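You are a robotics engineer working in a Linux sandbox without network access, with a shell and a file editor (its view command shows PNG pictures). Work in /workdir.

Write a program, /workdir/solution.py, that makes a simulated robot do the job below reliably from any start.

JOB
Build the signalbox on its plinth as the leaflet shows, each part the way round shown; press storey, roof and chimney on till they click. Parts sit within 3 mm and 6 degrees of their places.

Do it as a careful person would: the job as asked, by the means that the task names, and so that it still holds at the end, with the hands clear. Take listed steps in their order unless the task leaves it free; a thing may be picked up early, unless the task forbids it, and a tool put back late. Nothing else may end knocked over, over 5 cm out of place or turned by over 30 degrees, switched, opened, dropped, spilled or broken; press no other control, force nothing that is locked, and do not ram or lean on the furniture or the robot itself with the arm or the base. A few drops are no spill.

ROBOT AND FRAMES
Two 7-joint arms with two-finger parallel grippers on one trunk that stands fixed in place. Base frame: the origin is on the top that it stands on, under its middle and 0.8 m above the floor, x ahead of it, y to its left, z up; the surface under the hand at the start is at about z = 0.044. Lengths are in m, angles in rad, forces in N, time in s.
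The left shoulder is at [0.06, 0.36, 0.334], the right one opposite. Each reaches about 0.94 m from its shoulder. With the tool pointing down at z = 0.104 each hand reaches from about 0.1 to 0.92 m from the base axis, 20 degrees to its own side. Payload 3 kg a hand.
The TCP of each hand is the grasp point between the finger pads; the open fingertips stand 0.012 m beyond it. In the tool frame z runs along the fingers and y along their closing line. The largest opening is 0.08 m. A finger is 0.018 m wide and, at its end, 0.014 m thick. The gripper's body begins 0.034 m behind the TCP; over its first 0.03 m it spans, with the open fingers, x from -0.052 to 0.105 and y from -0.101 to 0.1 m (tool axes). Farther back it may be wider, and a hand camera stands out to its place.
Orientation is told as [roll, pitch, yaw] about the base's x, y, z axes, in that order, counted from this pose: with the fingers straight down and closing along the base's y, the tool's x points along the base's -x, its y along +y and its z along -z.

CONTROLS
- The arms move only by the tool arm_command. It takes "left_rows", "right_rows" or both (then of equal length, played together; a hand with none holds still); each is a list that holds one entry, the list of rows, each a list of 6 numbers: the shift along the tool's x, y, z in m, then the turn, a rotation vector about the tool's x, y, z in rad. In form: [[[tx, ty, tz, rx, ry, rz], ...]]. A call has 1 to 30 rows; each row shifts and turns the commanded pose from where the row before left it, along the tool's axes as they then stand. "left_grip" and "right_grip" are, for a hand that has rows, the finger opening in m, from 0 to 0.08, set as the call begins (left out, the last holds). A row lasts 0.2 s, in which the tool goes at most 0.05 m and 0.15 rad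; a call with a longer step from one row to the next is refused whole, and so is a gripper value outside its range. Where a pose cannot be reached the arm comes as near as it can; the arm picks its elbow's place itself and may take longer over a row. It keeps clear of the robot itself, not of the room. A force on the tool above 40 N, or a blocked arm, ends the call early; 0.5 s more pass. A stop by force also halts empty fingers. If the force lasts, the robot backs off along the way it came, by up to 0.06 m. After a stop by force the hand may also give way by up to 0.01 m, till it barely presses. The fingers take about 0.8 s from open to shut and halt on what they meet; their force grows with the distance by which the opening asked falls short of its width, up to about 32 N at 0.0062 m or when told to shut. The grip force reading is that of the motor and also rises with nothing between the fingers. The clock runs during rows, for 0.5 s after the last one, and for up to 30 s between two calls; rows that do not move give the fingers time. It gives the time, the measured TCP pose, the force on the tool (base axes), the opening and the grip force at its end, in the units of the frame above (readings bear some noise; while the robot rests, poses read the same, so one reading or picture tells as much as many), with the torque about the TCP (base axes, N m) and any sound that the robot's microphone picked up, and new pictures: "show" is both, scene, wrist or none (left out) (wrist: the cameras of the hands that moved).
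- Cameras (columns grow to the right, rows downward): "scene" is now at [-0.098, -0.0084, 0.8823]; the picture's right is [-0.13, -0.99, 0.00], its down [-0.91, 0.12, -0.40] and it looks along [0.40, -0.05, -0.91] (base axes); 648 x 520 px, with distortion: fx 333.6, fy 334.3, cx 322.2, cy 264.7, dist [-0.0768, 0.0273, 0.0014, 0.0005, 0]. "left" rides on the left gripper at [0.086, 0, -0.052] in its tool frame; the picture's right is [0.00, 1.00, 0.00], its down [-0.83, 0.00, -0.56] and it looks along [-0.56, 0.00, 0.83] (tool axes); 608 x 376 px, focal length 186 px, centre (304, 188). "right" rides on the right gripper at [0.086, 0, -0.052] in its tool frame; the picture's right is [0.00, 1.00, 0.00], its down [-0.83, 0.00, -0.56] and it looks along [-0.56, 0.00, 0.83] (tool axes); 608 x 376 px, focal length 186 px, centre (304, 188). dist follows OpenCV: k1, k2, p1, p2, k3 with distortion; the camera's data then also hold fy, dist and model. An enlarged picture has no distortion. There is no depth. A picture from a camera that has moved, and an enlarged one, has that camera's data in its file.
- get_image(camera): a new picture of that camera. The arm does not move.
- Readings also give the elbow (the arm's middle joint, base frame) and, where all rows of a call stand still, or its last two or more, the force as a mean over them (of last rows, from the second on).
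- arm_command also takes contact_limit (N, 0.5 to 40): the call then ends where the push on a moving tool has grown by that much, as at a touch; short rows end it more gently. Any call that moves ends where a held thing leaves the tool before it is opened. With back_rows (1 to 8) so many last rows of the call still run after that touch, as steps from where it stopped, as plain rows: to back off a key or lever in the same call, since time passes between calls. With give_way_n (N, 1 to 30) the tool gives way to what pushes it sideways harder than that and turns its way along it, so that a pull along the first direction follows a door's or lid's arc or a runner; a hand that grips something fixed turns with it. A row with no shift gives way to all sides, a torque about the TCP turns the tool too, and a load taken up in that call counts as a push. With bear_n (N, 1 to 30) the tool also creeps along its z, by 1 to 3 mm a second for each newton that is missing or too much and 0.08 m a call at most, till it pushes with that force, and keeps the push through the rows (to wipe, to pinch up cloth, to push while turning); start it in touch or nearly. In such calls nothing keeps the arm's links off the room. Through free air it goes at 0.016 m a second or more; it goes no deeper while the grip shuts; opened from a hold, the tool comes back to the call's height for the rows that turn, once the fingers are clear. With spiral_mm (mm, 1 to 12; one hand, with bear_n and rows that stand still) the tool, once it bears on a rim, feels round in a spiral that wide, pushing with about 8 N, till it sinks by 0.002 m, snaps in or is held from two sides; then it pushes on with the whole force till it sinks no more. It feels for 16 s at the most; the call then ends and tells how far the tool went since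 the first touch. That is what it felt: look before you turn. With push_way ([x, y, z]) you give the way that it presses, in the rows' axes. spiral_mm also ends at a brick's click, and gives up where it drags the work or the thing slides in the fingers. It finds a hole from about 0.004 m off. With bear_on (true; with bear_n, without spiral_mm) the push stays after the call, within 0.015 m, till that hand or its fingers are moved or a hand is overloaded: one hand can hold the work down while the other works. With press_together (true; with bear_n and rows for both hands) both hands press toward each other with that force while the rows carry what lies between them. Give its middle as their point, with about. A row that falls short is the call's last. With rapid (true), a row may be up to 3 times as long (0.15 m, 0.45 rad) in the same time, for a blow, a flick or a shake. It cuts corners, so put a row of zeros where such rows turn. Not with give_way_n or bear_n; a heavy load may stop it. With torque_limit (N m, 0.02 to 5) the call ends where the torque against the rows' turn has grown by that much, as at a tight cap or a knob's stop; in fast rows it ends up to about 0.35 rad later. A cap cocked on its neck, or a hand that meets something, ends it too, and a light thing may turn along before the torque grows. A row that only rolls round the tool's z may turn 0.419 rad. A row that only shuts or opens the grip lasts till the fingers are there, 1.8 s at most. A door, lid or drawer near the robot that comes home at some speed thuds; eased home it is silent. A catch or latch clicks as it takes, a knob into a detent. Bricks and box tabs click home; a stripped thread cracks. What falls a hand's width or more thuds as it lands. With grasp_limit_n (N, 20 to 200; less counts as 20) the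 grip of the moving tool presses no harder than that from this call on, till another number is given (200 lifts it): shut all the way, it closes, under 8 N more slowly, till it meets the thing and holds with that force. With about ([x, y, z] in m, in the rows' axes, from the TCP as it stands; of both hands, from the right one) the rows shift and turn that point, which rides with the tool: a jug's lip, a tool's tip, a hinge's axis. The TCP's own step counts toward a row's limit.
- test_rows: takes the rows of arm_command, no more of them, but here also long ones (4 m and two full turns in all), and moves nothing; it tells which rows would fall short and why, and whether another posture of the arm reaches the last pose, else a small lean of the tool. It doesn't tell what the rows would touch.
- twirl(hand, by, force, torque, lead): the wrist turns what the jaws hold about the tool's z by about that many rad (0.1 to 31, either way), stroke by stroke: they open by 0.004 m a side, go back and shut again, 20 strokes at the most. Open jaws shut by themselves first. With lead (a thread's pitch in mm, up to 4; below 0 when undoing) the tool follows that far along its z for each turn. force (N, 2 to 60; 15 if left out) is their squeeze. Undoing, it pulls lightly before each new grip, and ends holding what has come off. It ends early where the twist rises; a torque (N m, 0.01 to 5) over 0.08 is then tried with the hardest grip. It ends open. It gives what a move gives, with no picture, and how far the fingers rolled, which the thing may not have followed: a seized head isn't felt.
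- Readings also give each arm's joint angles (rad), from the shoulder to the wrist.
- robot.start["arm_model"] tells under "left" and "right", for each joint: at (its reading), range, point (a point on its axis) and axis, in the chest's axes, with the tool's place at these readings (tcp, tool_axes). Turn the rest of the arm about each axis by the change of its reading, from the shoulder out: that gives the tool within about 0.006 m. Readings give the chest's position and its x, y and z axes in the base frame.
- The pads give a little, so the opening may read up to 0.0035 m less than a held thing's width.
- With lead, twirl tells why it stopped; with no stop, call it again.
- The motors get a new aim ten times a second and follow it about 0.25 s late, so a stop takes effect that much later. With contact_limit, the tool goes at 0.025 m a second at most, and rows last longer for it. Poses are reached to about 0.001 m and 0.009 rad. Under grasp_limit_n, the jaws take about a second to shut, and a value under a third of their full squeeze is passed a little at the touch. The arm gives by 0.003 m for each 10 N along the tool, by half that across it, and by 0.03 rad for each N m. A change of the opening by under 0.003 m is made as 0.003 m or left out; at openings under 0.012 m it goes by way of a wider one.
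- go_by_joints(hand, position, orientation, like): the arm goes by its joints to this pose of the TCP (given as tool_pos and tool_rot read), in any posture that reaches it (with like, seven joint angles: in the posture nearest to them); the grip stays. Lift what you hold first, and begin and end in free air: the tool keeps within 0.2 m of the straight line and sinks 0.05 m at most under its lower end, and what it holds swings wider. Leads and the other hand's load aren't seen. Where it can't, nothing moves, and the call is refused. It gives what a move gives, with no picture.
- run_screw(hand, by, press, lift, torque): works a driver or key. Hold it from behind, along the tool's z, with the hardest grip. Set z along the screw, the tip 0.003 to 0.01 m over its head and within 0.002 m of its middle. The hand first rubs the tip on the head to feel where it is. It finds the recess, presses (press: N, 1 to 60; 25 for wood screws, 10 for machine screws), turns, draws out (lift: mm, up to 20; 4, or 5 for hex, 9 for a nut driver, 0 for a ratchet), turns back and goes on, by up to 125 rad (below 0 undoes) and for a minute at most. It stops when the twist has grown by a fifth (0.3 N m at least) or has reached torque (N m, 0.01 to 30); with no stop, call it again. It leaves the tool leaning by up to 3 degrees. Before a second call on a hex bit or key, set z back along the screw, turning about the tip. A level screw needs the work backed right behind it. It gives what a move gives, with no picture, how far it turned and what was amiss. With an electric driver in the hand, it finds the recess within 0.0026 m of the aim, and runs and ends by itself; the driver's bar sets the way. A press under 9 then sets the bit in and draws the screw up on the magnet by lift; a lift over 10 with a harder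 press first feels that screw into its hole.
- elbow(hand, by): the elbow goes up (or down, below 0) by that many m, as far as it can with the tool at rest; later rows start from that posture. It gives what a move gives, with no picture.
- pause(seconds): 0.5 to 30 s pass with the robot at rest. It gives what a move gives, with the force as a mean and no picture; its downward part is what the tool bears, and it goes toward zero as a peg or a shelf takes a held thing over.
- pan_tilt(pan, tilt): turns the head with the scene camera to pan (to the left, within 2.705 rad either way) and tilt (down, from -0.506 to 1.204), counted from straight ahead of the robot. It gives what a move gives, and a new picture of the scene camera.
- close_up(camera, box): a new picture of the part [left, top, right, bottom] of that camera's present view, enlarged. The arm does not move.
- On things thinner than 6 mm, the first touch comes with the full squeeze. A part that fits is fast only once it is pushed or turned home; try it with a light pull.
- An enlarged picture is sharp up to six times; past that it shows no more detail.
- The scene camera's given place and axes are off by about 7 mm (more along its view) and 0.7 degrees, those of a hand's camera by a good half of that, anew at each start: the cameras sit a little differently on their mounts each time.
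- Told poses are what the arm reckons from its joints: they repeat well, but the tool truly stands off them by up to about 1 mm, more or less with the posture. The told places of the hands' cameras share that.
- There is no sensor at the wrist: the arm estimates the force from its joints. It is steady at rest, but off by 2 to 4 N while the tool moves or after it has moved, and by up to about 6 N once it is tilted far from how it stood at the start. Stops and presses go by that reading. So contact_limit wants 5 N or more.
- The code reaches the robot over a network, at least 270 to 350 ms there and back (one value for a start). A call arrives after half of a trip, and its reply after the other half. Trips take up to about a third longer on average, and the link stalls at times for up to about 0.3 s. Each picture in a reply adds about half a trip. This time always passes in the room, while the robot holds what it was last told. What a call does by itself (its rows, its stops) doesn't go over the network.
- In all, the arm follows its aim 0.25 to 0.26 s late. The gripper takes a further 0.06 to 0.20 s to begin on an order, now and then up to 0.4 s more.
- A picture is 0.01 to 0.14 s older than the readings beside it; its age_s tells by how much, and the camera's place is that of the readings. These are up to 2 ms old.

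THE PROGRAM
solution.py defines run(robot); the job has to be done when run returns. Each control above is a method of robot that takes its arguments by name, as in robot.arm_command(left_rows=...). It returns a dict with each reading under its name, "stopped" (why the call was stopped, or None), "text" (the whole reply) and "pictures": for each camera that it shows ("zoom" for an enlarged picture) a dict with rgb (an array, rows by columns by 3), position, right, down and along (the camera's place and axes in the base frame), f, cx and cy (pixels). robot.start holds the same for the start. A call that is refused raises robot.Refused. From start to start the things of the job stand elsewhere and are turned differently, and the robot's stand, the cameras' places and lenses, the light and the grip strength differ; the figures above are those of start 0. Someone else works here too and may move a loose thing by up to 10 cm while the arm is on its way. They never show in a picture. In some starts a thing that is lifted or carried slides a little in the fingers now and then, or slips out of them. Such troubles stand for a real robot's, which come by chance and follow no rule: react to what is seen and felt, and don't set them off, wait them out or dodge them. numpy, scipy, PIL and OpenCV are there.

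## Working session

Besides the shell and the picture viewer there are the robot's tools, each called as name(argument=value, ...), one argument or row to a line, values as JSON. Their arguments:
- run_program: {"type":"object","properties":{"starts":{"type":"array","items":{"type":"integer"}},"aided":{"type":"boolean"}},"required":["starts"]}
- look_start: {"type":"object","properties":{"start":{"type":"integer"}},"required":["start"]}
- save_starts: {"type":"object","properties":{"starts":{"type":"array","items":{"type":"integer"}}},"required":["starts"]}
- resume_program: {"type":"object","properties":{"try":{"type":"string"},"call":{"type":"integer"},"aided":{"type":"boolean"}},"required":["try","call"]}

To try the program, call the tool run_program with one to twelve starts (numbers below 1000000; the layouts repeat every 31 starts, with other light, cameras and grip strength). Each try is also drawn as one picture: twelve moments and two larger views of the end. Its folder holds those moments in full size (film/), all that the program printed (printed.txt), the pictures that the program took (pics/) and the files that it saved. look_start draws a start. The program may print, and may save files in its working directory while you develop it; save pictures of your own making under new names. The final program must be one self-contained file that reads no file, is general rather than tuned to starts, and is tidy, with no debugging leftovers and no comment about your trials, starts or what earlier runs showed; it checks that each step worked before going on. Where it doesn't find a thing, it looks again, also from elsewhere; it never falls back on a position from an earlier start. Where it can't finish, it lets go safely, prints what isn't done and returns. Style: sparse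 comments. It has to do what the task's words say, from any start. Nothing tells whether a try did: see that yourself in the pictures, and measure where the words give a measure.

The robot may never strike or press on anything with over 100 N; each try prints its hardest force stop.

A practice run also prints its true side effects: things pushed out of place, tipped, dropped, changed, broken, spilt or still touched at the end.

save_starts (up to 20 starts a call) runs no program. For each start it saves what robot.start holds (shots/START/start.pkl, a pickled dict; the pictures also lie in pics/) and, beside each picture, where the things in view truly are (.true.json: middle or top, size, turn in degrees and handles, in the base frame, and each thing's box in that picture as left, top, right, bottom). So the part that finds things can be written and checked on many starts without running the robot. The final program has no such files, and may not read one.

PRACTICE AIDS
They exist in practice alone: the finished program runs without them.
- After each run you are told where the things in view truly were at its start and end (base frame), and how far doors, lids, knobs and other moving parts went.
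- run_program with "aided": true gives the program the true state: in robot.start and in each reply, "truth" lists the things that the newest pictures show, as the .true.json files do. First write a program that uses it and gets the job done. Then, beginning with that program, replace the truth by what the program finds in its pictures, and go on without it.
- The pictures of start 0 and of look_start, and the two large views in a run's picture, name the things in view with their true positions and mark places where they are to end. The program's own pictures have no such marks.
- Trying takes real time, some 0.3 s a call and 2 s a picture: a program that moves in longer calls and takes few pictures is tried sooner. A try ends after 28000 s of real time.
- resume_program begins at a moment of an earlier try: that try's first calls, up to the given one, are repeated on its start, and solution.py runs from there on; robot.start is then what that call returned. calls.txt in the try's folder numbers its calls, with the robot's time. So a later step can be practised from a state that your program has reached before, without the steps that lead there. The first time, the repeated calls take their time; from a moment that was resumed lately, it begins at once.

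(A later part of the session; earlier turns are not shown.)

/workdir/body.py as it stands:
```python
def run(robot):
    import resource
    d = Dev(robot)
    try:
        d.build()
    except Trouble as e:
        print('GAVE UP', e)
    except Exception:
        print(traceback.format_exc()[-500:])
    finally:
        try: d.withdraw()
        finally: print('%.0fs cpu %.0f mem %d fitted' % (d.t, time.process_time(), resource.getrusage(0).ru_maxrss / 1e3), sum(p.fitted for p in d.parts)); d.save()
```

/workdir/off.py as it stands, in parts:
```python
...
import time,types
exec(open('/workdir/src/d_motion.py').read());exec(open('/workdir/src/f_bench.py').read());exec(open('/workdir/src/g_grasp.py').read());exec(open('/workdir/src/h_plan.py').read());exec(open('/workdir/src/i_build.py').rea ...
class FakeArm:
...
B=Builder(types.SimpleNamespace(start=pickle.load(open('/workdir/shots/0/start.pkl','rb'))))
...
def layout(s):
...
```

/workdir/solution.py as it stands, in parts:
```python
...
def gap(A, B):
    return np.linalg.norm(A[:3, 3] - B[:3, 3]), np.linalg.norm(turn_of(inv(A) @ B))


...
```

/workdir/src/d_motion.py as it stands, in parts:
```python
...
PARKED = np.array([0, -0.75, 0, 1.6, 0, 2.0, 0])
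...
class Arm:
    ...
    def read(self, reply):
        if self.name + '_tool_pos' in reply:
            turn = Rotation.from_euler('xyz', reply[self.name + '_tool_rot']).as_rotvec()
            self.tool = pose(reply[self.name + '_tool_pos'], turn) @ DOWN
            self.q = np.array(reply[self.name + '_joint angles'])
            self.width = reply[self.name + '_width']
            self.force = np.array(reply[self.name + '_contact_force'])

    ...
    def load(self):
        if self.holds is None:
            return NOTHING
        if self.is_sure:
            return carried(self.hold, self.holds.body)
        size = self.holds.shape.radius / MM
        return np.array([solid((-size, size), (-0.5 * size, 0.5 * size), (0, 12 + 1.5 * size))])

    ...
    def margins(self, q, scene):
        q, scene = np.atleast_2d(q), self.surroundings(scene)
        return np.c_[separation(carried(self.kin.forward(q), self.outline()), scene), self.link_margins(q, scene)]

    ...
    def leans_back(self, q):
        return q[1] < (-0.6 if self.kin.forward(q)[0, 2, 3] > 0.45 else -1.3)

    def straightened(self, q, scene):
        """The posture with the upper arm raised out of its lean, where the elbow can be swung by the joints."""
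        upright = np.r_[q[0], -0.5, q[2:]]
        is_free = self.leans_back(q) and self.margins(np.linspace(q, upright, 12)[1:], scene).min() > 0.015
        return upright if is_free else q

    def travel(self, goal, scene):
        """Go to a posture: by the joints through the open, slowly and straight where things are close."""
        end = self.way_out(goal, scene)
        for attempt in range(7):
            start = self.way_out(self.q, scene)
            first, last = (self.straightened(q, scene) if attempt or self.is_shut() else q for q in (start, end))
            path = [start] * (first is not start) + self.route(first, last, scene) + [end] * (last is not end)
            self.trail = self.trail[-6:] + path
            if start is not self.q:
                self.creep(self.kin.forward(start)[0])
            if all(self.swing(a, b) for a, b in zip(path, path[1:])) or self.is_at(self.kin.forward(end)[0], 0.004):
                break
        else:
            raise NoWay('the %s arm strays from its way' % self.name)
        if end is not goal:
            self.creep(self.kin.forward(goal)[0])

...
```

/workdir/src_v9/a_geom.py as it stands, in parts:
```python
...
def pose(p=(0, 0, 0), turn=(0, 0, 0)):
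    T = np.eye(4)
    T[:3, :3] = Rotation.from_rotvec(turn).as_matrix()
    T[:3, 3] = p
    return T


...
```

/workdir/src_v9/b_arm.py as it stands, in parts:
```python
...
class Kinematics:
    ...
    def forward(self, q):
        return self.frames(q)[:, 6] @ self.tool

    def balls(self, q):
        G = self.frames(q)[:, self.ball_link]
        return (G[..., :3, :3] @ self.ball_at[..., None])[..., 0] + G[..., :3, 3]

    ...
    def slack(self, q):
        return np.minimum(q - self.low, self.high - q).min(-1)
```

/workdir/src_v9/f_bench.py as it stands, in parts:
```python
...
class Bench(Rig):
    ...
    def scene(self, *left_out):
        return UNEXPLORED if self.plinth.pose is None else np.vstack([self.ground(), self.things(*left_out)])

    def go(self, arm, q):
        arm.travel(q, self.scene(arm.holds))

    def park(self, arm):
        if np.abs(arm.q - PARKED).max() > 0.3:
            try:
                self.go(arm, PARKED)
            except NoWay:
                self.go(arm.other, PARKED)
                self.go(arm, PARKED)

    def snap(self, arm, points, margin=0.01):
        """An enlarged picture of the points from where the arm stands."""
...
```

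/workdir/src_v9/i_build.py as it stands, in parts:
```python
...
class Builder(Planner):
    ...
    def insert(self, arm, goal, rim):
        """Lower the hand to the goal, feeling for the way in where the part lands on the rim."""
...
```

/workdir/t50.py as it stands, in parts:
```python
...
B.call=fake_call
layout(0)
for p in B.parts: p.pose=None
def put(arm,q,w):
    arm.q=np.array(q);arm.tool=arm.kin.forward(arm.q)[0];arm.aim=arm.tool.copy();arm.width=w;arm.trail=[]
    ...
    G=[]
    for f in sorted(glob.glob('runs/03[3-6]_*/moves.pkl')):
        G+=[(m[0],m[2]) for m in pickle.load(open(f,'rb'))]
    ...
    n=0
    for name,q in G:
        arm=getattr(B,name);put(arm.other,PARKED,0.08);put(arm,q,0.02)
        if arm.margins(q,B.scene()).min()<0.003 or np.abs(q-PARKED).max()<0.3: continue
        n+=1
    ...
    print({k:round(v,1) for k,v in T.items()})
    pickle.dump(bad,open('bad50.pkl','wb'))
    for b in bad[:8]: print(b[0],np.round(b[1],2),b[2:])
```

```bash
cd /workdir && cat > t51.py <<'EOF'
from t50 import *
np.set_printoptions(suppress=True,linewidth=200,precision=2)
bad=pickle.load(open('bad50.pkl','rb'))
for a in B.arms:
    print(a.name,[np.round(a.margins(np.r_[0,x,PARKED[2:]],B.scene())[0],3) for x in (-0.75,-0.65,-0.55,-0.5)])
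for k in eval(sys.argv[1]):
    name,q,w,way=bad[k];arm=getattr(B,name);put(arm.other,PARKED,0.08)
    put(arm,q if way=='to' else PARKED,w);B.ncalls=0;B.trace=[];B.tt=0
    R=arm.route
    def route(a,b,*r):
        p=R(a,b,*r);B.trace.append(('P',p));return p
    arm.route=route
    try: B.go(arm,PARKED if way=='to' else q)
    except Trouble as e: print(e)
    del arm.route
    for t in B.trace[:int(sys.argv[2])]:
        if t[0]=='P': print('PLAN',*t[1])
        else: print(t[0],t[2],arm.kin.forward(t[2])[0,:3,3])
EOF
python3 t51.py "[0,3]" 26
```

```text
left [array([0.03, 0.12, 0.4 , 0.3 ]), array([0.03, 0.08, 0.41, 0.3 ]), array([-0.  ,  0.05,  0.42,  0.3 ]), array([-0.02,  0.03,  0.42,  0.3 ])]
right [array([0.03, 0.2 , 0.4 , 0.3 ]), array([0.03, 0.2 , 0.41, 0.3 ]), array([0.03, 0.21, 0.42, 0.3 ]), array([0.03, 0.21, 0.42, 0.3 ])]
the left arm strays from its way
PLAN [-0.58  0.07  0.84  2.52 -0.18  1.32 -1.85] [-0.53 -0.4   0.85  2.67  0.11  1.48 -2.12] [ 0.   -0.75  0.    1.6   0.    2.    0.  ]
J [-0.56 -0.17  0.84  2.59 -0.04  1.4  -1.98] [0.33 0.31 0.19]
J [-0.53 -0.4   0.85  2.67  0.11  1.48 -2.12] [0.3  0.31 0.22]
J [-0.46 -0.45  0.74  2.54  0.09  1.55 -1.85] [0.34 0.29 0.28]
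J [-0.4  -0.49  0.63  2.4   0.08  1.61 -1.59] [0.37 0.28 0.34]
J [-0.33 -0.53  0.53  2.27  0.07  1.68 -1.32] [0.39 0.28 0.42]
J [-0.26 -0.58  0.42  2.14  0.05  1.74 -1.06] [0.39 0.28 0.49]
R [-0.34 -0.65  0.4   2.    0.09  1.81 -0.86] [0.39 0.29 0.57]
R [-0.42 -0.72  0.35  1.86  0.14  1.88 -0.67] [0.36 0.3  0.64]
PLAN [-0.42 -0.72  0.35  1.86  0.14  1.88 -0.67] [ 0.   -0.75  0.    1.6   0.    2.    0.  ]
R [-0.45 -0.75  0.31  1.8   0.16  1.93 -0.58] [0.34 0.31 0.68]
R [-0.5  -0.78  0.27  1.73  0.19  1.97 -0.49] [0.32 0.32 0.71]
PLAN [-0.5  -0.78  0.27  1.73  0.19  1.97 -0.49] [ 0.   -0.75  0.    1.6   0.    2.    0.  ]
R [-0.53 -0.8   0.21  1.66  0.22  2.01 -0.4 ] [0.3  0.34 0.74]
PLAN [-0.53 -0.8   0.21  1.66  0.22  2.01 -0.4 ] [ 0.   -0.75  0.    1.6   0.    2.    0.  ]
R [-0.55 -0.8   0.17  1.62  0.24  2.04 -0.36] [0.28 0.35 0.76]
PLAN [-0.55 -0.8   0.17  1.62  0.24  2.04 -0.36] [ 0.   -0.75  0.    1.6   0.    2.    0.  ]
R [-0.56 -0.8   0.15  1.6   0.25  2.05 -0.34] [0.28 0.35 0.76]
PLAN [-0.56 -0.8   0.15  1.6   0.25  2.05 -0.34] [ 0.   -0.75  0.    1.6   0.    2.    0.  ]
R [-0.57 -0.79  0.14  1.59  0.25  2.06 -0.33] [0.27 0.36 0.76]
PLAN [-0.57 -0.79  0.14  1.59  0.25  2.06 -0.33] [ 0.   -0.75  0.    1.6   0.    2.    0.  ]
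R [-0.57 -0.79  0.13  1.59  0.25  2.06 -0.32] [0.27 0.36 0.77]
the left arm strays from its way
PLAN [ 0.   -0.75  0.    1.6   0.    2.    0.  ] [ 1.11 -0.87 -0.51  2.44  0.43  1.98  1.41] [ 1.25 -0.19 -0.95  2.28  0.31  1.78  0.78]
R [-0.01 -0.76 -0.02  1.7   0.11  2.01  0.1 ] [0.29 0.34 0.73]
R [-0.02 -0.76 -0.02  1.8   0.22  2.03  0.19] [0.29 0.32 0.69]
PLAN [-0.02 -0.76 -0.02  1.8   0.22  2.03  0.19] [ 1.15 -0.71 -0.66  2.43  0.32  1.9   1.23] [ 1.25 -0.19 -0.95  2.28  0.31  1.78  0.78]
R [-0.04 -0.73 -0.03  1.95  0.34  2.05  0.29] [0.3  0.31 0.63]
PLAN [-0.04 -0.73 -0.03  1.95  0.34  2.05  0.29] [-0.04 -0.81 -0.04  1.97  0.34  2.11  0.31] [ 1.15 -0.71 -0.66  2.43  0.32  1.9   1.23] [ 1.25 -0.19 -0.95  2.28  0.31  1.78  0.78]
R [-0.04 -0.81 -0.04  1.97  0.34  2.11  0.31] [0.27 0.31 0.64]
R [-0.05 -0.76 -0.03  2.07  0.41  2.13  0.37] [0.28 0.29 0.6 ]
PLAN [-0.05 -0.76 -0.03  2.07  0.41  2.13  0.37] [ 1.11 -0.87 -0.51  2.44  0.43  1.98  1.41] [ 1.25 -0.19 -0.95  2.28  0.31  1.78  0.78]
R [-0.06 -0.77  0.01  2.14  0.47  2.18  0.46] [0.26 0.27 0.57]
PLAN [-0.06 -0.77  0.01  2.14  0.47  2.18  0.46] [ 1.15 -0.71 -0.66  2.43  0.32  1.9   1.23] [ 1.25 -0.19 -0.95  2.28  0.31  1.78  0.78]
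R [-0.07 -0.76  0.01  2.17  0.48  2.19  0.48] [0.26 0.27 0.56]
R [-0.07 -0.74  0.02  2.19  0.49  2.19  0.5 ] [0.26 0.26 0.55]
PLAN [-0.07 -0.74  0.02  2.19  0.49  2.19  0.5 ] [ 1.15 -0.71 -0.66  2.43  0.32  1.9   1.23] [ 1.25 -0.19 -0.95  2.28  0.31  1.78  0.78]
R [-0.07 -0.73  0.03  2.21  0.49  2.2   0.51] [0.26 0.26 0.54]
R [-0.07 -0.72  0.05  2.23  0.49  2.2   0.52] [0.26 0.26 0.53]
PLAN [-0.07 -0.72  0.05  2.23  0.49  2.2   0.52] [ 1.15 -0.71 -0.66  2.43  0.32  1.9   1.23] [ 1.25 -0.19 -0.95  2.28  0.31  1.78  0.78]
R [-0.07 -0.71  0.06  2.25  0.49  2.21  0.53] [0.25 0.25 0.53]
R [-0.07 -0.71  0.07  2.26  0.49  2.21  0.54] [0.25 0.25 0.52]
```

```bash
cd /workdir && python3 - <<'EOF'
f='src/d_motion.py'
s=open(f).read()
a='''        upright = np.r_[q[0], -0.5, q[2:]]
        is_free = self.leans_back(q) and self.margins(np.linspace(q, upright, 12)[1:], scene).min() > 0.015
        return upright if is_free else q
'''
b='''        for fold in (0.4, 0.2, 0, 0.7) if self.leans_back(q) else ():
            upright = np.r_[q[0], -0.5, q[2], q[3] + fold, q[4:]]
            if self.kin.slack(upright) > 0.15 and self.margins(np.linspace(q, upright, 16)[1:], scene).min() > 0.015:
                return upright
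        return q
'''
assert a in s; s=s.replace(a,b)
open(f,'w').write(s)
s=open('t50.py').read()
s=s.replace("    n=0\n    for name,q in G:\n","    n=0\n    for name,q in G[int(sys.argv[2]):]:\n        if len(sys.argv)>3 and name!=sys.argv[3]: continue\n").replace("'bad50.pkl'","'bad50%s.pkl'%sys.argv[2]").replace("layout(0)","layout(int(os.environ.get('LAY',0)))")
open('t50.py','w').write(s)
EOF
python3 - <<'EOF'
import sys; sys.path.insert(0,'/workdir')
import os; os.chdir('/workdir')
from off import *
import collections
c=collections.defaultdict(list)
for s in range(31):
    layout(s); c[tuple(np.round(B.plinth.pose[:2,3],2))].append(s)
print(dict(c))
EOF
(OMP_NUM_THREADS=1 python3 t50.py 400 0 left > o1.txt &  OMP_NUM_THREADS=1 python3 t50.py 400 1 right > o2.txt; wait); cat o1.txt o2.txt
```

```text
{(np.float64(0.43), np.float64(0.08)): [0, 2, 3, 4, 5, 7, 9, 11, 12, 13, 14, 15, 16, 18, 19, 21, 22, 24, 25, 26, 27, 28, 29, 30], (np.float64(0.43), np.float64(0.03)): [1, 8], (np.float64(0.43), np.float64(0.13)): [6, 20, 23], (np.float64(0.38), np.float64(0.13)): [10, 17]}
(0.0, 'from', 'ok') 399
(0.0, 'from', 'the  arm strays from its way') 1
(0.0, 'to', 'ok') 388
(0.0, 'to', 'the  arm strays from its way') 12
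(0.02, 'from', 'ok') 400
(0.02, 'to', 'ok') 400
{(0.0, 'to'): np.float64(13.9), (0.0, 'from'): np.float64(12.9), (0.02, 'to'): np.float64(5.7), (0.02, 'from'): np.float64(7.1)}
left [-0.58  0.07  0.84  2.52 -0.18  1.32 -1.85] (0.0, 'to')
left [-0.35 -1.28  0.38  2.88  0.93  1.39 -2.65] (0.0, 'to')
left [-0.09 -0.65  0.4   2.67  0.4   1.27 -2.56] (0.0, 'to')
left [ 1.25 -0.19 -0.95  2.28  0.31  1.78  0.78] (0.0, 'from')
left [ 0.23  0.53  1.05  2.04 -0.57  1.43 -3.12] (0.0, 'to')
left [-0.19 -1.2   0.23  2.86  0.75  1.28 -1.28] (0.0, 'to')
left [-0.27 -0.83  0.96  2.43  0.44  1.59 -1.8 ] (0.0, 'to')
left [-0.09  0.22  0.71  2.42 -0.26  0.58 -0.74] (0.0, 'to')
(0.0, 'from', 'ok') 400
(0.0, 'to', 'ok') 400
(0.02, 'from', 'ok') 400
(0.02, 'to', 'ok') 400
{(0.0, 'to'): np.float64(12.5), (0.0, 'from'): np.float64(12.5), (0.02, 'to'): np.float64(5.5), (0.02, 'from'): np.float64(6.5)}
```

```bash
cd /workdir && cat > t52.py <<'EOF'
from t50 import *
np.set_printoptions(suppress=True,linewidth=200,precision=3)
a=B.left
for lay in (0,1,6,10):
    layout(lay)
    for p in B.parts: p.pose=None
    put(a,PARKED,0.08);put(B.right,PARKED,0.08)
    print(lay,'parked',a.margins(PARKED,B.scene())[0])
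    for q1 in (0,-0.2,-0.4):
      for fold in (0.2,0.4,0.7,1.0):
        q=np.r_[q1,-0.5,0,1.6+fold,0,2,0]
        print('  ',q1,fold,a.kin.forward(q)[0,:3,3],a.margins(np.linspace(PARKED,q,10),B.scene()).min(0),a.margins(q,B.scene())[0][:2])
EOF
python3 t52.py | head -60; sed -n '/^def separation/,/^def /p' src/b_arm.py
```

```text
0 parked [0.03  0.118 0.404 0.302]
   0 0.2 [0.383 0.36  0.615] [-0.035  0.002  0.404  0.279] [-0.035  0.002]
   0 0.4 [0.368 0.36  0.536] [-0.041 -0.018  0.404  0.25 ] [-0.041 -0.018]
   0 0.7 [0.317 0.36  0.427] [-0.03  -0.026  0.404  0.16 ] [-0.027 -0.026]
   0 1.0 [0.235 0.36  0.337] [-0.02  -0.015  0.404  0.063] [ 0.013 -0.008]
   -0.2 0.2 [0.377 0.424 0.615] [-0.087 -0.052  0.404  0.279] [-0.087 -0.052]
   -0.2 0.4 [0.362 0.421 0.536] [-0.094 -0.076  0.404  0.25 ] [-0.094 -0.076]
   -0.2 0.7 [0.312 0.411 0.427] [-0.077 -0.087  0.404  0.16 ] [-0.077 -0.087]
   -0.2 1.0 [0.232 0.395 0.337] [-0.054 -0.066  0.404  0.063] [-0.028 -0.064]
   -0.4 0.2 [0.358 0.486 0.615] [-0.124 -0.094  0.393  0.279] [-0.124 -0.094]
   -0.4 0.4 [0.344 0.48  0.536] [-0.12  -0.113  0.393  0.25 ] [-0.12  -0.113]
   -0.4 0.7 [0.296 0.46  0.427] [-0.113 -0.118  0.393  0.16 ] [-0.113 -0.103]
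   -0.4 1.0 [0.221 0.428 0.337] [-0.082 -0.109  0.393  0.063] [-0.056 -0.109]
1 parked [0.016 0.078 0.404 0.302]
   0 0.2 [0.383 0.36  0.615] [-0.075 -0.038  0.404  0.279] [-0.075 -0.038]
   0 0.4 [0.368 0.36  0.536] [-0.081 -0.058  0.404  0.25 ] [-0.081 -0.058]
   0 0.7 [0.317 0.36  0.427] [-0.07  -0.066  0.404  0.16 ] [-0.067 -0.066]
   0 1.0 [0.235 0.36  0.337] [-0.06  -0.055  0.404  0.063] [-0.028 -0.049]
   -0.2 0.2 [0.377 0.424 0.615] [-0.127 -0.092  0.404  0.279] [-0.127 -0.092]
   -0.2 0.4 [0.362 0.421 0.536] [-0.135 -0.116  0.404  0.25 ] [-0.135 -0.116]
   -0.2 0.7 [0.312 0.411 0.427] [-0.117 -0.114  0.404  0.16 ] [-0.117 -0.109]
   -0.2 1.0 [0.232 0.395 0.337] [-0.094 -0.106  0.404  0.063] [-0.068 -0.105]
   -0.4 0.2 [0.358 0.486 0.615] [-0.126 -0.11   0.393  0.279] [-0.126 -0.11 ]
   -0.4 0.4 [0.344 0.48  0.536] [-0.13  -0.12   0.393  0.25 ] [-0.13 -0.12]
   -0.4 0.7 [0.296 0.46  0.427] [-0.129 -0.118  0.393  0.16 ] [-0.123 -0.118]
   -0.4 1.0 [0.221 0.428 0.337] [-0.122 -0.112  0.393  0.063] [-0.096 -0.107]
6 parked [0.03  0.158 0.404 0.302]
   0 0.2 [0.383 0.36  0.615] [0.005 0.042 0.404 0.279] [0.005 0.042]
   0 0.4 [0.368 0.36  0.536] [-0.001  0.022  0.404  0.25 ] [-0.001  0.022]
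   0 0.7 [0.317 0.36  0.427] [0.01  0.014 0.404 0.16 ] [0.013 0.014]
   0 1.0 [0.235 0.36  0.337] [0.02  0.025 0.404 0.063] [0.03  0.032]
   -0.2 0.2 [0.377 0.424 0.615] [-0.047 -0.012  0.404  0.279] [-0.047 -0.012]
   -0.2 0.4 [0.362 0.421 0.536] [-0.054 -0.036  0.404  0.25 ] [-0.054 -0.036]
   -0.2 0.7 [0.312 0.411 0.427] [-0.037 -0.047  0.404  0.16 ] [-0.037 -0.047]
   -0.2 1.0 [0.232 0.395 0.337] [-0.014 -0.026  0.404  0.063] [ 0.012 -0.024]
   -0.4 0.2 [0.358 0.486 0.615] [-0.084 -0.054  0.393  0.279] [-0.084 -0.054]
   -0.4 0.4 [0.344 0.48  0.536] [-0.093 -0.083  0.393  0.25 ] [-0.093 -0.083]
   -0.4 0.7 [0.296 0.46  0.427] [-0.073 -0.095  0.393  0.16 ] [-0.073 -0.095]
   -0.4 1.0 [0.221 0.428 0.337] [-0.042 -0.069  0.393  0.063] [-0.016 -0.069]
10 parked [0.03  0.128 0.404 0.302]
   0 0.2 [0.383 0.36  0.615] [-0.025  0.012  0.404  0.279] [-0.025  0.012]
   0 0.4 [0.368 0.36  0.536] [-0.031 -0.008  0.404  0.25 ] [-0.031 -0.008]
   0 0.7 [0.317 0.36  0.427] [-0.02  -0.016  0.404  0.16 ] [-0.017 -0.016]
   0 1.0 [0.235 0.36  0.337] [-0.01  -0.005  0.404  0.063] [0.023 0.002]
   -0.2 0.2 [0.377 0.424 0.615] [-0.077 -0.041  0.404  0.279] [-0.077 -0.041]
   -0.2 0.4 [0.362 0.421 0.536] [-0.084 -0.066  0.404  0.25 ] [-0.084 -0.066]
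   -0.2 0.7 [0.312 0.411 0.427] [-0.067 -0.076  0.404  0.16 ] [-0.067 -0.076]
   -0.2 1.0 [0.232 0.395 0.337] [-0.044 -0.056  0.404  0.063] [-0.017 -0.054]
   -0.4 0.2 [0.358 0.486 0.615] [-0.114 -0.084  0.393  0.279] [-0.114 -0.084]
   -0.4 0.4 [0.344 0.48  0.536] [-0.123 -0.113  0.393  0.25 ] [-0.123 -0.113]
   -0.4 0.7 [0.296 0.46  0.427] [-0.103 -0.111  0.393  0.16 ] [-0.103 -0.111]
   -0.4 1.0 [0.221 0.428 0.337] [-0.072 -0.099  0.393  0.063] [-0.045 -0.099]
def separation(moving, fixed, enough=0.03):
    """Least separating-axis gap between each set of moving boxes and the fixed boxes."""
    least = np.full(len(moving), enough)
    if not len(fixed):
        return least
    reach = np.linalg.norm(moving[..., 12:], axis=-1)[..., None]
    n, i, j = np.nonzero(point_distance(moving[..., :3], fixed) < reach + enough)
    (ca, Ra, ha), (cb, Rb, hb) = split(moving[n, i]), split(fixed[j])
    R = Ra.transpose(0, 2, 1) @ Rb
    t = ((cb - ca)[:, None] @ Ra)[:, 0]
    A = np.abs(R)
    gaps = [np.abs(t) - ha - (A @ hb[..., None])[..., 0],
            np.abs((t[:, None] @ R)[:, 0]) - hb - (ha[:, None] @ A)[:, 0]]
    p, q = [1, 2, 0], [2, 0, 1]
    for k, u, v in zip(range(3), p, q):
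        length = np.sqrt(np.maximum(1 - R[:, k] ** 2, 0))
        apart = (np.abs(t[:, [v]] * R[:, u] - t[:, [u]] * R[:, v]) - ha[:, [u]] * A[:, v] - ha[:, [v]] * A[:, u]
                 - hb[:, p] * A[:, k][:, q] - hb[:, q] * A[:, k][:, p])
        gaps.append(np.where(length > 0.02, apart / np.maximum(length, 0.02), -1))
    np.minimum.at(least, n, np.hstack(gaps).max(1))
    return least


NOTHING = np.zeros((0, 15))
PALM = np.array([
    solid((-20, 20), (-102, 102), (-108, -34)),
    solid((-53, -20), (-18, 18), (-80, -40)),
    solid((-14, 14), (-15, 15), (-14, 14), shift(0.092, 0, -0.064) @ rot_y(-34 * DEG)),
    solid((-32, 32), (-6, 6), (-6, 6), shift(0.056, 0, -0.084) @ rot_y(-20 * DEG)),
    solid((-45, 45), (-45, 45), (-160, -96)),
    solid((-12, 12), (-104, 104), (-128, -108)),
    solid((-75, -20), (-75, 75), (-150, -108)),
])


def finger_boxes(width):
```

```bash
cd /workdir && python3 - <<'EOF'
f='src/d_motion.py'
s=open(f).read()
a=s[s.index("        for fold in (0.4, 0.2, 0, 0.7)"):s.index("    def travel(self")]
b='''        for turn in (0, 0.2, -0.2, 0.44, -0.44) if self.leans_back(q) else ():
            upright = np.r_[q[0] + turn, -0.5, q[2:]]
            margins = self.margins(np.linspace(q, upright, 16), scene)
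            if self.kin.slack(upright) > 0.15 and (margins > np.minimum(margins[0] - 0.001, 0.015)).all():
                return upright
        return q

'''
s=s.replace(a,b)
open(f,'w').write(s)
EOF
(LAY=0 OMP_NUM_THREADS=1 python3 t50.py 400 0 left > o1.txt &  LAY=1 OMP_NUM_THREADS=1 python3 t50.py 400 1 left > o2.txt; wait); cat o1.txt o2.txt
```

```text
(0.0, 'from', 'ok') 400
(0.0, 'to', 'ok') 400
(0.02, 'from', 'ok') 400
(0.02, 'to', 'ok') 400
{(0.0, 'to'): np.float64(11.5), (0.0, 'from'): np.float64(11.5), (0.02, 'to'): np.float64(5.7), (0.02, 'from'): np.float64(7.1)}
(0.0, 'from', 'ok') 400
(0.0, 'to', 'ok') 400
(0.02, 'from', 'ok') 400
(0.02, 'to', 'ok') 400
{(0.0, 'to'): np.float64(10.8), (0.0, 'from'): np.float64(10.8), (0.02, 'to'): np.float64(10.6), (0.02, 'from'): np.float64(9.5)}
```

```bash
cd /workdir && cat > t53.py <<'EOF'
from t50 import *
np.set_printoptions(suppress=True,linewidth=200,precision=2)
G=collections.defaultdict(list)
for f in sorted(glob.glob('runs/03[3-6]_*/moves.pkl')):
    for m in pickle.load(open(f,'rb')): G[m[0]].append(m[2])
r=np.random.default_rng(int(sys.argv[1]));res=collections.Counter();t0=time.time()
while time.time()-t0<float(sys.argv[2]):
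    arm=B.arms[r.integers(2)];put(arm.other,PARKED,0.08);w=r.choice([0,0,0.03]);put(arm,PARKED,w)
    kind=r.choice(['pair','lean','near'])
    pool=np.array(G[arm.name])
    if kind=='pair': a,b=pool[r.integers(len(pool),size=2)]
    elif kind=='lean':
        L=pool[pool[:,1]<-0.6];a,b=L[r.integers(len(L))],pool[r.integers(len(pool))]
        if r.random()<0.5: a,b=b,a
    else:
        x=r.uniform(-1.2,1.2);a=PARKED+np.r_[x,0,-x*r.random(),0,0,0,0]+r.normal(0,0.2,7);b=PARKED
    if arm.margins(np.array([a,b]),B.scene()).min()<0.003 or np.abs(a-b).max()<0.3: continue
    put(arm,a,w);B.ncalls=0;B.trace=[];B.tt=0
    try: B.go(arm,b);k='ok' if np.abs(arm.kin.balls(arm.q)-arm.kin.balls(b)).max()<0.07 else 'off'
    except Trouble as e: k=str(e);print(arm.name,w,a,b,k)
    res[kind,k]+=1
for k in sorted(res): print(k,res[k])
EOF
(LAY=0 OMP_NUM_THREADS=1 python3 t53.py 0 240 > o1.txt &  LAY=1 OMP_NUM_THREADS=1 python3 t53.py 1 240 > o2.txt; wait); cat o1.txt o2.txt
```

```text
(np.str_('lean'), 'ok') 546
(np.str_('near'), 'ok') 414
(np.str_('pair'), 'ok') 526
left 0.0 [-0.88 -0.92  0.02  1.45  0.15  2.04 -0.23] [ 0.   -0.75  0.    1.6   0.    2.    0.  ] the left arm strays from its way
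left 0.0 [-1.27 -0.95  0.4   1.68  0.17  2.13  0.12] [ 0.   -0.75  0.    1.6   0.    2.    0.  ] the left arm strays from its way
(np.str_('lean'), 'ok') 587
(np.str_('near'), 'ok') 535
(np.str_('near'), 'the left arm strays from its way') 2
(np.str_('pair'), 'ok') 621
```

```bash
cd /workdir && python3 - <<'EOF'
f='src/f_bench.py'
s=open(f).read()
a='''            except NoWay:
                self.go(arm.other, PARKED)
                self.go(arm, PARKED)
'''
b='''            except NoWay:
                if gap(arm.tool, arm.kin.forward(PARKED)[0])[0] > 0.15:
                    self.go(arm.other, PARKED)
                    self.go(arm, PARKED)
'''
assert a in s
open(f,'w').write(s.replace(a,b))
EOF
cp body_main.py body.py; sh build_dev.sh; python3 -c "import ast;ast.parse(open('solution.py').read())"; grep -c straightened solution.py
```

```text
2
```

run_program(
  starts=[319,328,332,333,334,342],
)

```text
start 319: the program ran to its end; ended at 1265 s after 663 calls; force stops 0; side effects: none; picture: runs/038_start319/film.png
truly, at the start (base frame, m): long blind wall middle [0.497, 0.26, 0.044], turned -90.0 degrees; short blind wall middle [0.407, 0.26, 0.044], turned -90.0 degrees; door wall middle [0.362, 0.26, 0.044], turned -90.0 degrees; window wall middle [0.452, 0.26, 0.044], turned -90.0 degrees; plank floor middle [0.231, 0.315, 0.023], turned -140.0 degrees; lever frame middle [0.263, -0.05, 0.034], turned -154.0 degrees; black model heater middle [0.257, -0.31, 0.036], turned -90.0 degrees; green staircase middle [0.277, 0.143, 0.046], turned 122.0 degrees; glazed storey middle [0.174, -0.11, 0.028], turned -89.0 degrees; slate roof middle [0.164, 0.125, 0.025], turned -179.0 degrees; brick chimney middle [0.315, -0.432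, 0.022], turned -169.0 degrees; leaflet middle [0.44, -0.257, 0.147], turned -90.0 degrees; tied bundle of pipes middle [0.577, -0.117, 0.072], turned -90.0 degrees; digger stick middle [0.628, -0.412, 0.229], turned to -0.0 degrees (shut 0.0, open 28.0); servo push rod middle [0.612, -0.422, 0.214], turned to 0.0 degrees (shut 0.0, open 80.0); servo horn middle [0.626, -0.425, 0.238], turned to -0.0 degrees (shut 0.0, open 80.0)
truly, at the end (base frame, m): long blind wall middle [0.456, 0.08, 0.054], turned -90.0 degrees; short blind wall middle [0.43, 0.028, 0.054], turned -180.0 degrees; door wall middle [0.429, 0.132, 0.054], turned -180.0 degrees; window wall middle [0.404, 0.08, 0.054], turned -90.0 degrees; plank floor middle [0.43, 0.081, 0.088], turned -90.0 degrees; lever frame middle [0.42, 0.074, 0.108], turned 90.0 degrees; black model heater middle [0.441, 0.117, 0.11], turned -95.0 degrees; green staircase middle [0.425, 0.007, 0.056], turned -90.0 degrees; glazed storey middle [0.43, 0.081, 0.116], turned -90.0 degrees; slate roof middle [0.43, 0.081, 0.156], turned -90.0 degrees; brick chimney middle [0.43, 0.111, 0.185], turned 180.0 degrees
truly, parts that move: digger stick turns from 0 (shut) to 28 (open) degrees: -0 at the start, -0 to -0 on the way, -0 at the end; servo push rod turns from 0 (shut) to 80 (open) degrees: 0 at the start, 0 to 0 on the way, 0 at the end; servo horn turns from 0 (shut) to 80 (open) degrees: -0 at the start, -0 to -0 on the way, -0 at the end; yellow wagon fourth wheelset turns from 0 (shut) to 360 (open) degrees: -0 at the start, -0 to -0 on the way, -0 at the end; yellow wagon third wheelset turns from 0 (shut) to 360 (open) degrees: -0 at the start, -0 to -0 on the way, -0 at the end
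1264s cpu 146 mem 797 fitted 11

start 328: the program ran to its end; ended at 1470 s after 757 calls; force stops 0; side effects: none; picture: runs/038_start328/film.png
truly, at the start (base frame, m): long blind wall middle [0.497, 0.26, 0.044], turned -90.0 degrees; short blind wall middle [0.407, 0.26, 0.044], turned -90.0 degrees; door wall middle [0.362, 0.26, 0.044], turned -90.0 degrees; window wall middle [0.452, 0.26, 0.044], turned -90.0 degrees; plank floor middle [0.239, 0.236, 0.023], turned -178.0 degrees; lever frame middle [0.315, -0.176, 0.034], turned -98.0 degrees; black model heater middle [0.257, -0.31, 0.036], turned -90.0 degrees; green staircase middle [0.153, -0.053, 0.032], turned -50.0 degrees; glazed storey middle [0.158, -0.2, 0.036], turned -11.0 degrees; slate roof middle [0.24, 0.093, 0.031], turned 106.0 degrees; brick chimney middle [0.312, -0.301, 0.022], turned 27.0 degrees; digger stick middle [0.629, -0.412, 0.229], turned to -0.0 degrees (shut 0.0, open 28.0); servo horn middle [0.626, -0.425, 0.238], turned to -0.0 degrees (shut 0.0, open 80.0); bucket rocker middle [0.603, -0.405, 0.184], turned to -0.0 degrees (shut 0.0, open 80.0); servo push rod middle [0.612, -0.422, 0.214], turned to 0.0 degrees (shut 0.0, open 80.0); bucket link middle [0.595, -0.403, 0.173], turned to 0.0 degrees (shut 0.0, open 80.0)
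truly, at the end (base frame, m): long blind wall middle [0.456, 0.079, 0.054], turned -90.0 degrees; short blind wall middle [0.43, 0.028, 0.054], turned 180.0 degrees; door wall middle [0.43, 0.132, 0.054], turned -180.0 degrees; window wall middle [0.404, 0.079, 0.054], turned -90.0 degrees; plank floor middle [0.429, 0.08, 0.088], turned -90.0 degrees; lever frame middle [0.42, 0.074, 0.108], turned -90.0 degrees; black model heater middle [0.44, 0.116, 0.11], turned -108.0 degrees; green staircase middle [0.425, 0.006, 0.056], turned -90.0 degrees; glazed storey middle [0.429, 0.08, 0.116], turned -90.0 degrees; slate roof middle [0.429, 0.08, 0.156], turned -90.0 degrees; brick chimney middle [0.429, 0.11, 0.185], turned 180.0 degrees
truly, parts that move: digger stick turns from 0 (shut) to 28 (open) degrees: -0 at the start, -0 to -0 on the way, -0 at the end; servo horn turns from 0 (shut) to 80 (open) degrees: -0 at the start, -0 to -0 on the way, -0 at the end; bucket rocker turns from 0 (shut) to 80 (open) degrees: -0 at the start, -0 to -0 on the way, -0 at the end; servo push rod turns from 0 (shut) to 80 (open) degrees: 0 at the start, 0 to 0 on the way, 0 at the end; bucket link turns from 0 (shut) to 80 (open) degrees: 0 at the start, 0 to 0 on the way, 0 at the end; yellow wagon fourth wheelset turns from 0 (shut) to 360 (open) degrees: -0 at the start, -0 to -0 on the way, -0 at the end; yellow wagon third wheelset turns from 0 (shut) to 360 (open) degrees: -0 at the start, -0 to -0 on the way, -0 at the end; red wagon fourth wheelset turns from 0 (shut) to 360 (open) degrees: 0 at the start, 0 to 0 on the way, 0 at the end
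Trying again, since the chimney is no longer where it was.
Trying again, since the chimney is not seen in its place.
Trying again, since the chimney is no longer where it was.
1470s cpu 156 mem 804 fitted 11

start 332: the program ran to its end; ended at 1116 s after 589 calls; force stops 0; side effects: none; picture: runs/038_start332/film.png
truly, at the start (base frame, m): long blind wall middle [0.497, 0.26, 0.044], turned -90.0 degrees; short blind wall middle [0.407, 0.26, 0.044], turned -90.0 degrees; door wall middle [0.362, 0.26, 0.044], turned -90.0 degrees; window wall middle [0.452, 0.26, 0.044], turned -90.0 degrees; plank floor middle [0.221, 0.252, 0.023], turned 151.0 degrees; lever frame middle [0.182, -0.221, 0.027], turned -152.0 degrees; black model heater middle [0.257, -0.31, 0.036], turned -90.0 degrees; green staircase middle [0.155, -0.107, 0.032], turned -39.0 degrees; glazed storey middle [0.22, 0.125, 0.042], turned -144.0 degrees; slate roof middle [0.269, -0.048, 0.031], turned -90.0 degrees; brick chimney middle [0.258, -0.422, 0.022], turned 107.0 degrees; leaflet middle [0.44, -0.257, 0.147], turned -90.0 degrees; digger stick middle [0.629, -0.412, 0.229], turned to -0.0 degrees (shut 0.0, open 28.0); bucket rocker middle [0.603, -0.405, 0.184], turned to -0.0 degrees (shut 0.0, open 80.0); bucket link middle [0.595, -0.403, 0.173], turned to 0.0 degrees (shut 0.0, open 80.0); servo push rod middle [0.612, -0.422, 0.214], turned to 0.0 degrees (shut 0.0, open 80.0)
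truly, at the end (base frame, m): long blind wall middle [0.456, 0.08, 0.054], turned -90.0 degrees; short blind wall middle [0.429, 0.028, 0.054], turned 180.0 degrees; door wall middle [0.43, 0.133, 0.054], turned -180.0 degrees; window wall middle [0.404, 0.08, 0.054], turned -90.0 degrees; plank floor middle [0.429, 0.081, 0.088], turned -89.0 degrees; lever frame middle [0.421, 0.075, 0.108], turned -89.0 degrees; black model heater middle [0.44, 0.117, 0.11], turned -84.0 degrees; green staircase middle [0.425, 0.007, 0.056], turned -90.0 degrees; glazed storey middle [0.429, 0.081, 0.116], turned -89.0 degrees; slate roof middle [0.429, 0.081, 0.157], turned -89.0 degrees; brick chimney middle [0.429, 0.111, 0.185], turned -179.0 degrees
truly, parts that move: digger stick turns from 0 (shut) to 28 (open) degrees: -0 at the start, -0 to -0 on the way, -0 at the end; bucket rocker turns from 0 (shut) to 80 (open) degrees: -0 at the start, -0 to -0 on the way, -0 at the end; bucket link turns from 0 (shut) to 80 (open) degrees: 0 at the start, 0 to 0 on the way, 0 at the end; servo push rod turns from 0 (shut) to 80 (open) degrees: 0 at the start, 0 to 0 on the way, 0 at the end; yellow wagon fourth wheelset turns from 0 (shut) to 360 (open) degrees: -0 at the start, -0 to -0 on the way, -0 at the end; yellow wagon third wheelset turns from 0 (shut) to 360 (open) degrees: -0 at the start, -0 to -0 on the way, -0 at the end; digger coupler turns from 0 (shut) to 22 (open) degrees: -0 at the start, -0 to -0 on the way, -0 at the end; red wagon fourth wheelset turns from 0 (shut) to 360 (open) degrees: 0 at the start, 0 to 0 on the way, 0 at the end
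1116s cpu 116 mem 800 fitted 11

start 333: the program ran to its end; ended at 1176 s after 611 calls; force stops 0; side effects: none; picture: runs/038_start333/film.png
truly, at the start (base frame, m): long blind wall middle [0.497, 0.31, 0.044], turned -90.0 degrees; short blind wall middle [0.407, 0.31, 0.044], turned -90.0 degrees; door wall middle [0.362, 0.31, 0.044], turned -90.0 degrees; window wall middle [0.452, 0.31, 0.044], turned -90.0 degrees; plank floor middle [0.307, 0.354, 0.023], turned -90.0 degrees; lever frame middle [0.171, 0.067, 0.02], turned -162.0 degrees; black model heater middle [0.257, -0.26, 0.036], turned -90.0 degrees; green staircase middle [0.205, -0.162, 0.046], turned -50.0 degrees; glazed storey middle [0.246, 0.141, 0.042], turned 85.0 degrees; slate roof middle [0.247, -0.037, 0.031], turned -93.0 degrees; brick chimney middle [0.299, -0.298, 0.022], turned 85.0 degrees; model yard hut middle [0.691, -0.036, 0.075], turned -90.0 degrees; model goods shed middle [0.755, -0.101, 0.085], turned -90.0 degrees; pipe with the small wire loop middle [0.613, -0.055, 0.071], turned -90.0 degrees; tied bundle of pipes middle [0.577, -0.067, 0.072], turned -90.0 degrees; yellow wagon middle [0.594, -0.072, 0.04], turned -90.0 degrees
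truly, at the end (base frame, m): long blind wall middle [0.456, 0.13, 0.054], turned -90.0 degrees; short blind wall middle [0.429, 0.078, 0.054], turned -180.0 degrees; door wall middle [0.43, 0.183, 0.054], turned 0.0 degrees; window wall middle [0.404, 0.13, 0.054], turned -90.0 degrees; plank floor middle [0.43, 0.131, 0.088], turned -90.0 degrees; lever frame middle [0.422, 0.125, 0.108], turned 90.0 degrees; green staircase middle [0.425, 0.057, 0.056], turned -90.0 degrees; glazed storey middle [0.43, 0.131, 0.116], turned -90.0 degrees; slate roof middle [0.43, 0.131, 0.157], turned -90.0 degrees; brick chimney middle [0.43, 0.161, 0.185], turned 0.0 degrees
truly, parts that move: yellow wagon fourth wheelset turns from 0 (shut) to 360 (open) degrees: -0 at the start, -0 to -0 on the way, -0 at the end; yellow wagon third wheelset turns from 0 (shut) to 360 (open) degrees: -0 at the start, -0 to -0 on the way, -0 at the end; servo push rod turns from 0 (shut) to 80 (open) degrees: 0 at the start, 0 to 0 on the way, 0 at the end; digger stick turns from 0 (shut) to 28 (open) degrees: -0 at the start, -0 to -0 on the way, -0 at the end; digger boom turns from 0 (shut) to 24 (open) degrees: -0 at the start, -0 to -0 on the way, -0 at the end; yellow wagon coupling loop turns from 0 (shut) to 50 (open) degrees: -0 at the start, -0 to -0 on the way, -0 at the end; red wagon fourth wheelset turns from 0 (shut) to 360 (open) degrees: 0 at the start, 0 to 0 on the way, 0 at the end
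1176s cpu 127 mem 857 fitted 11

start 334: the program ran to its end; ended at 1524 s after 797 calls; force stops 0; side effects: none; picture: runs/038_start334/film.png
truly, at the start (base frame, m): long blind wall middle [0.497, 0.26, 0.044], turned -90.0 degrees; short blind wall middle [0.407, 0.26, 0.044], turned -90.0 degrees; door wall middle [0.362, 0.26, 0.044], turned -90.0 degrees; window wall middle [0.452, 0.26, 0.044], turned -90.0 degrees; plank floor middle [0.305, 0.342, 0.02], turned -92.0 degrees; lever frame middle [0.195, -0.273, 0.02], turned 97.0 degrees; black model heater middle [0.257, -0.31, 0.036], turned -90.0 degrees; green staircase middle [0.238, -0.17, 0.046], turned -94.0 degrees; glazed storey middle [0.155, 0.118, 0.028], turned 110.0 degrees; slate roof middle [0.197, -0.056, 0.029], turned -117.0 degrees; brick chimney middle [0.247, -0.418, 0.022], turned 160.0 degrees; leaflet middle [0.44, -0.257, 0.147], turned -90.0 degrees; tied bundle of pipes middle [0.577, -0.117, 0.072], turned -90.0 degrees; pipe with the small wire loop middle [0.613, -0.105, 0.071], turned -90.0 degrees; yellow wagon middle [0.594, -0.122, 0.04], turned -90.0 degrees; signalbox kit board middle [0.367, -0.07, 0.015], turned -90.0 degrees
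truly, at the end (base frame, m): long blind wall middle [0.456, 0.08, 0.054], turned -90.0 degrees; short blind wall middle [0.43, 0.028, 0.054], turned 180.0 degrees; door wall middle [0.43, 0.133, 0.054], turned 180.0 degrees; window wall middle [0.404, 0.081, 0.054], turned -90.0 degrees; plank floor middle [0.429, 0.081, 0.088], turned -90.0 degrees; lever frame middle [0.42, 0.074, 0.108], turned 90.0 degrees; black model heater middle [0.44, 0.116, 0.11], turned -92.0 degrees; green staircase middle [0.424, 0.007, 0.056], turned -90.0 degrees; glazed storey middle [0.429, 0.081, 0.116], turned -90.0 degrees; slate roof middle [0.429, 0.081, 0.156], turned -90.0 degrees; brick chimney middle [0.429, 0.111, 0.185], turned -180.0 degrees
truly, parts that move: yellow wagon fourth wheelset turns from 0 (shut) to 360 (open) degrees: -0 at the start, -0 to -0 on the way, -0 at the end; servo push rod turns from 0 (shut) to 80 (open) degrees: 0 at the start, 0 to 0 on the way, 0 at the end; servo horn turns from 0 (shut) to 80 (open) degrees: -0 at the start, -0 to -0 on the way, -0 at the end; digger stick turns from 0 (shut) to 28 (open) degrees: -0 at the start, -0 to -0 on the way, -0 at the end; stick push rod turns from 0 (shut) to 80 (open) degrees: 0 at the start, 0 to 0 on the way, 0 at the end; yellow wagon third wheelset turns from 0 (shut) to 360 (open) degrees: -0 at the start, -0 to -0 on the way, -0 at the end; red wagon fourth wheelset turns from 0 (shut) to 360 (open) degrees: 0 at the start, 0 to 0 on the way, 0 at the end; digger boom turns from 0 (shut) to 24 (open) degrees: -0 at the start, -0 to -0 on the way, -0 at the end
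Trying again, since the storey shifted in the fingers.
Trying again, since the storey slipped out of the fingers.
Trying again, since the roof is no longer where it was.
Trying again, since the roof slipped out of the fingers.
1524s cpu 162 mem 807 fitted 11

start 342: the program ran to its end; ended at 1384 s after 684 calls; force stops 0; side effects: none; picture: runs/038_start342/film.png
truly, at the start (base frame, m): long blind wall middle [0.497, 0.21, 0.044], turned -90.0 degrees; short blind wall middle [0.407, 0.21, 0.044], turned -90.0 degrees; door wall middle [0.362, 0.21, 0.044], turned -90.0 degrees; window wall middle [0.452, 0.21, 0.044], turned -90.0 degrees; plank floor middle [0.179, 0.252, 0.018], turned 53.0 degrees; lever frame middle [0.17, -0.296, 0.02], turned -78.0 degrees; black model heater middle [0.257, -0.36, 0.036], turned -90.0 degrees; green staircase middle [0.296, -0.286, 0.046], turned -17.0 degrees; glazed storey middle [0.16, 0.036, 0.028], turned -81.0 degrees; slate roof middle [0.169, -0.118, 0.021], turned -88.0 degrees; brick chimney middle [0.313, -0.474, 0.022], turned 68.0 degrees; leaflet middle [0.44, -0.307, 0.147], turned -90.0 degrees; tied bundle of pipes middle [0.577, -0.166, 0.072], turned -90.0 degrees; bucket rocker middle [0.603, -0.455, 0.184], turned to -0.0 degrees (shut 0.0, open 80.0); yellow wagon middle [0.594, -0.172, 0.04], turned -90.0 degrees; pipe with the small wire loop middle [0.613, -0.155, 0.071], turned -90.0 degrees
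truly, at the end (base frame, m): long blind wall middle [0.456, 0.03, 0.054], turned -90.0 degrees; short blind wall middle [0.43, -0.022, 0.054], turned -179.0 degrees; door wall middle [0.429, 0.082, 0.054], turned 0.0 degrees; window wall middle [0.404, 0.03, 0.054], turned -90.0 degrees; plank floor middle [0.43, 0.03, 0.088], turned -90.0 degrees; lever frame middle [0.421, 0.024, 0.108], turned 90.0 degrees; green staircase middle [0.425, -0.044, 0.056], turned -90.0 degrees; glazed storey middle [0.431, 0.03, 0.116], turned -90.0 degrees; slate roof middle [0.431, 0.03, 0.156], turned -90.0 degrees; brick chimney middle [0.431, 0.06, 0.185], turned 0.0 degrees
truly, parts that move: bucket rocker turns from 0 (shut) to 80 (open) degrees: -0 at the start, -0 to -0 on the way, -0 at the end; digger stick turns from 0 (shut) to 28 (open) degrees: -0 at the start, -0 to -0 on the way, -0 at the end; servo push rod turns from 0 (shut) to 80 (open) degrees: 0 at the start, 0 to 0 on the way, 0 at the end; yellow wagon fourth wheelset turns from 0 (shut) to 360 (open) degrees: -0 at the start, -0 to -0 on the way, -0 at the end; yellow wagon third wheelset turns from 0 (shut) to 360 (open) degrees: -0 at the start, -0 to -0 on the way, -0 at the end; red wagon fourth wheelset turns from 0 (shut) to 360 (open) degrees: 0 at the start, 0 to 0 on the way, 0 at the end; digger boom turns from 0 (shut) to 24 (open) degrees: -0 at the start, -0 to -0 on the way, -0 at the end
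1384s cpu 200 mem 765 fitted 11
```

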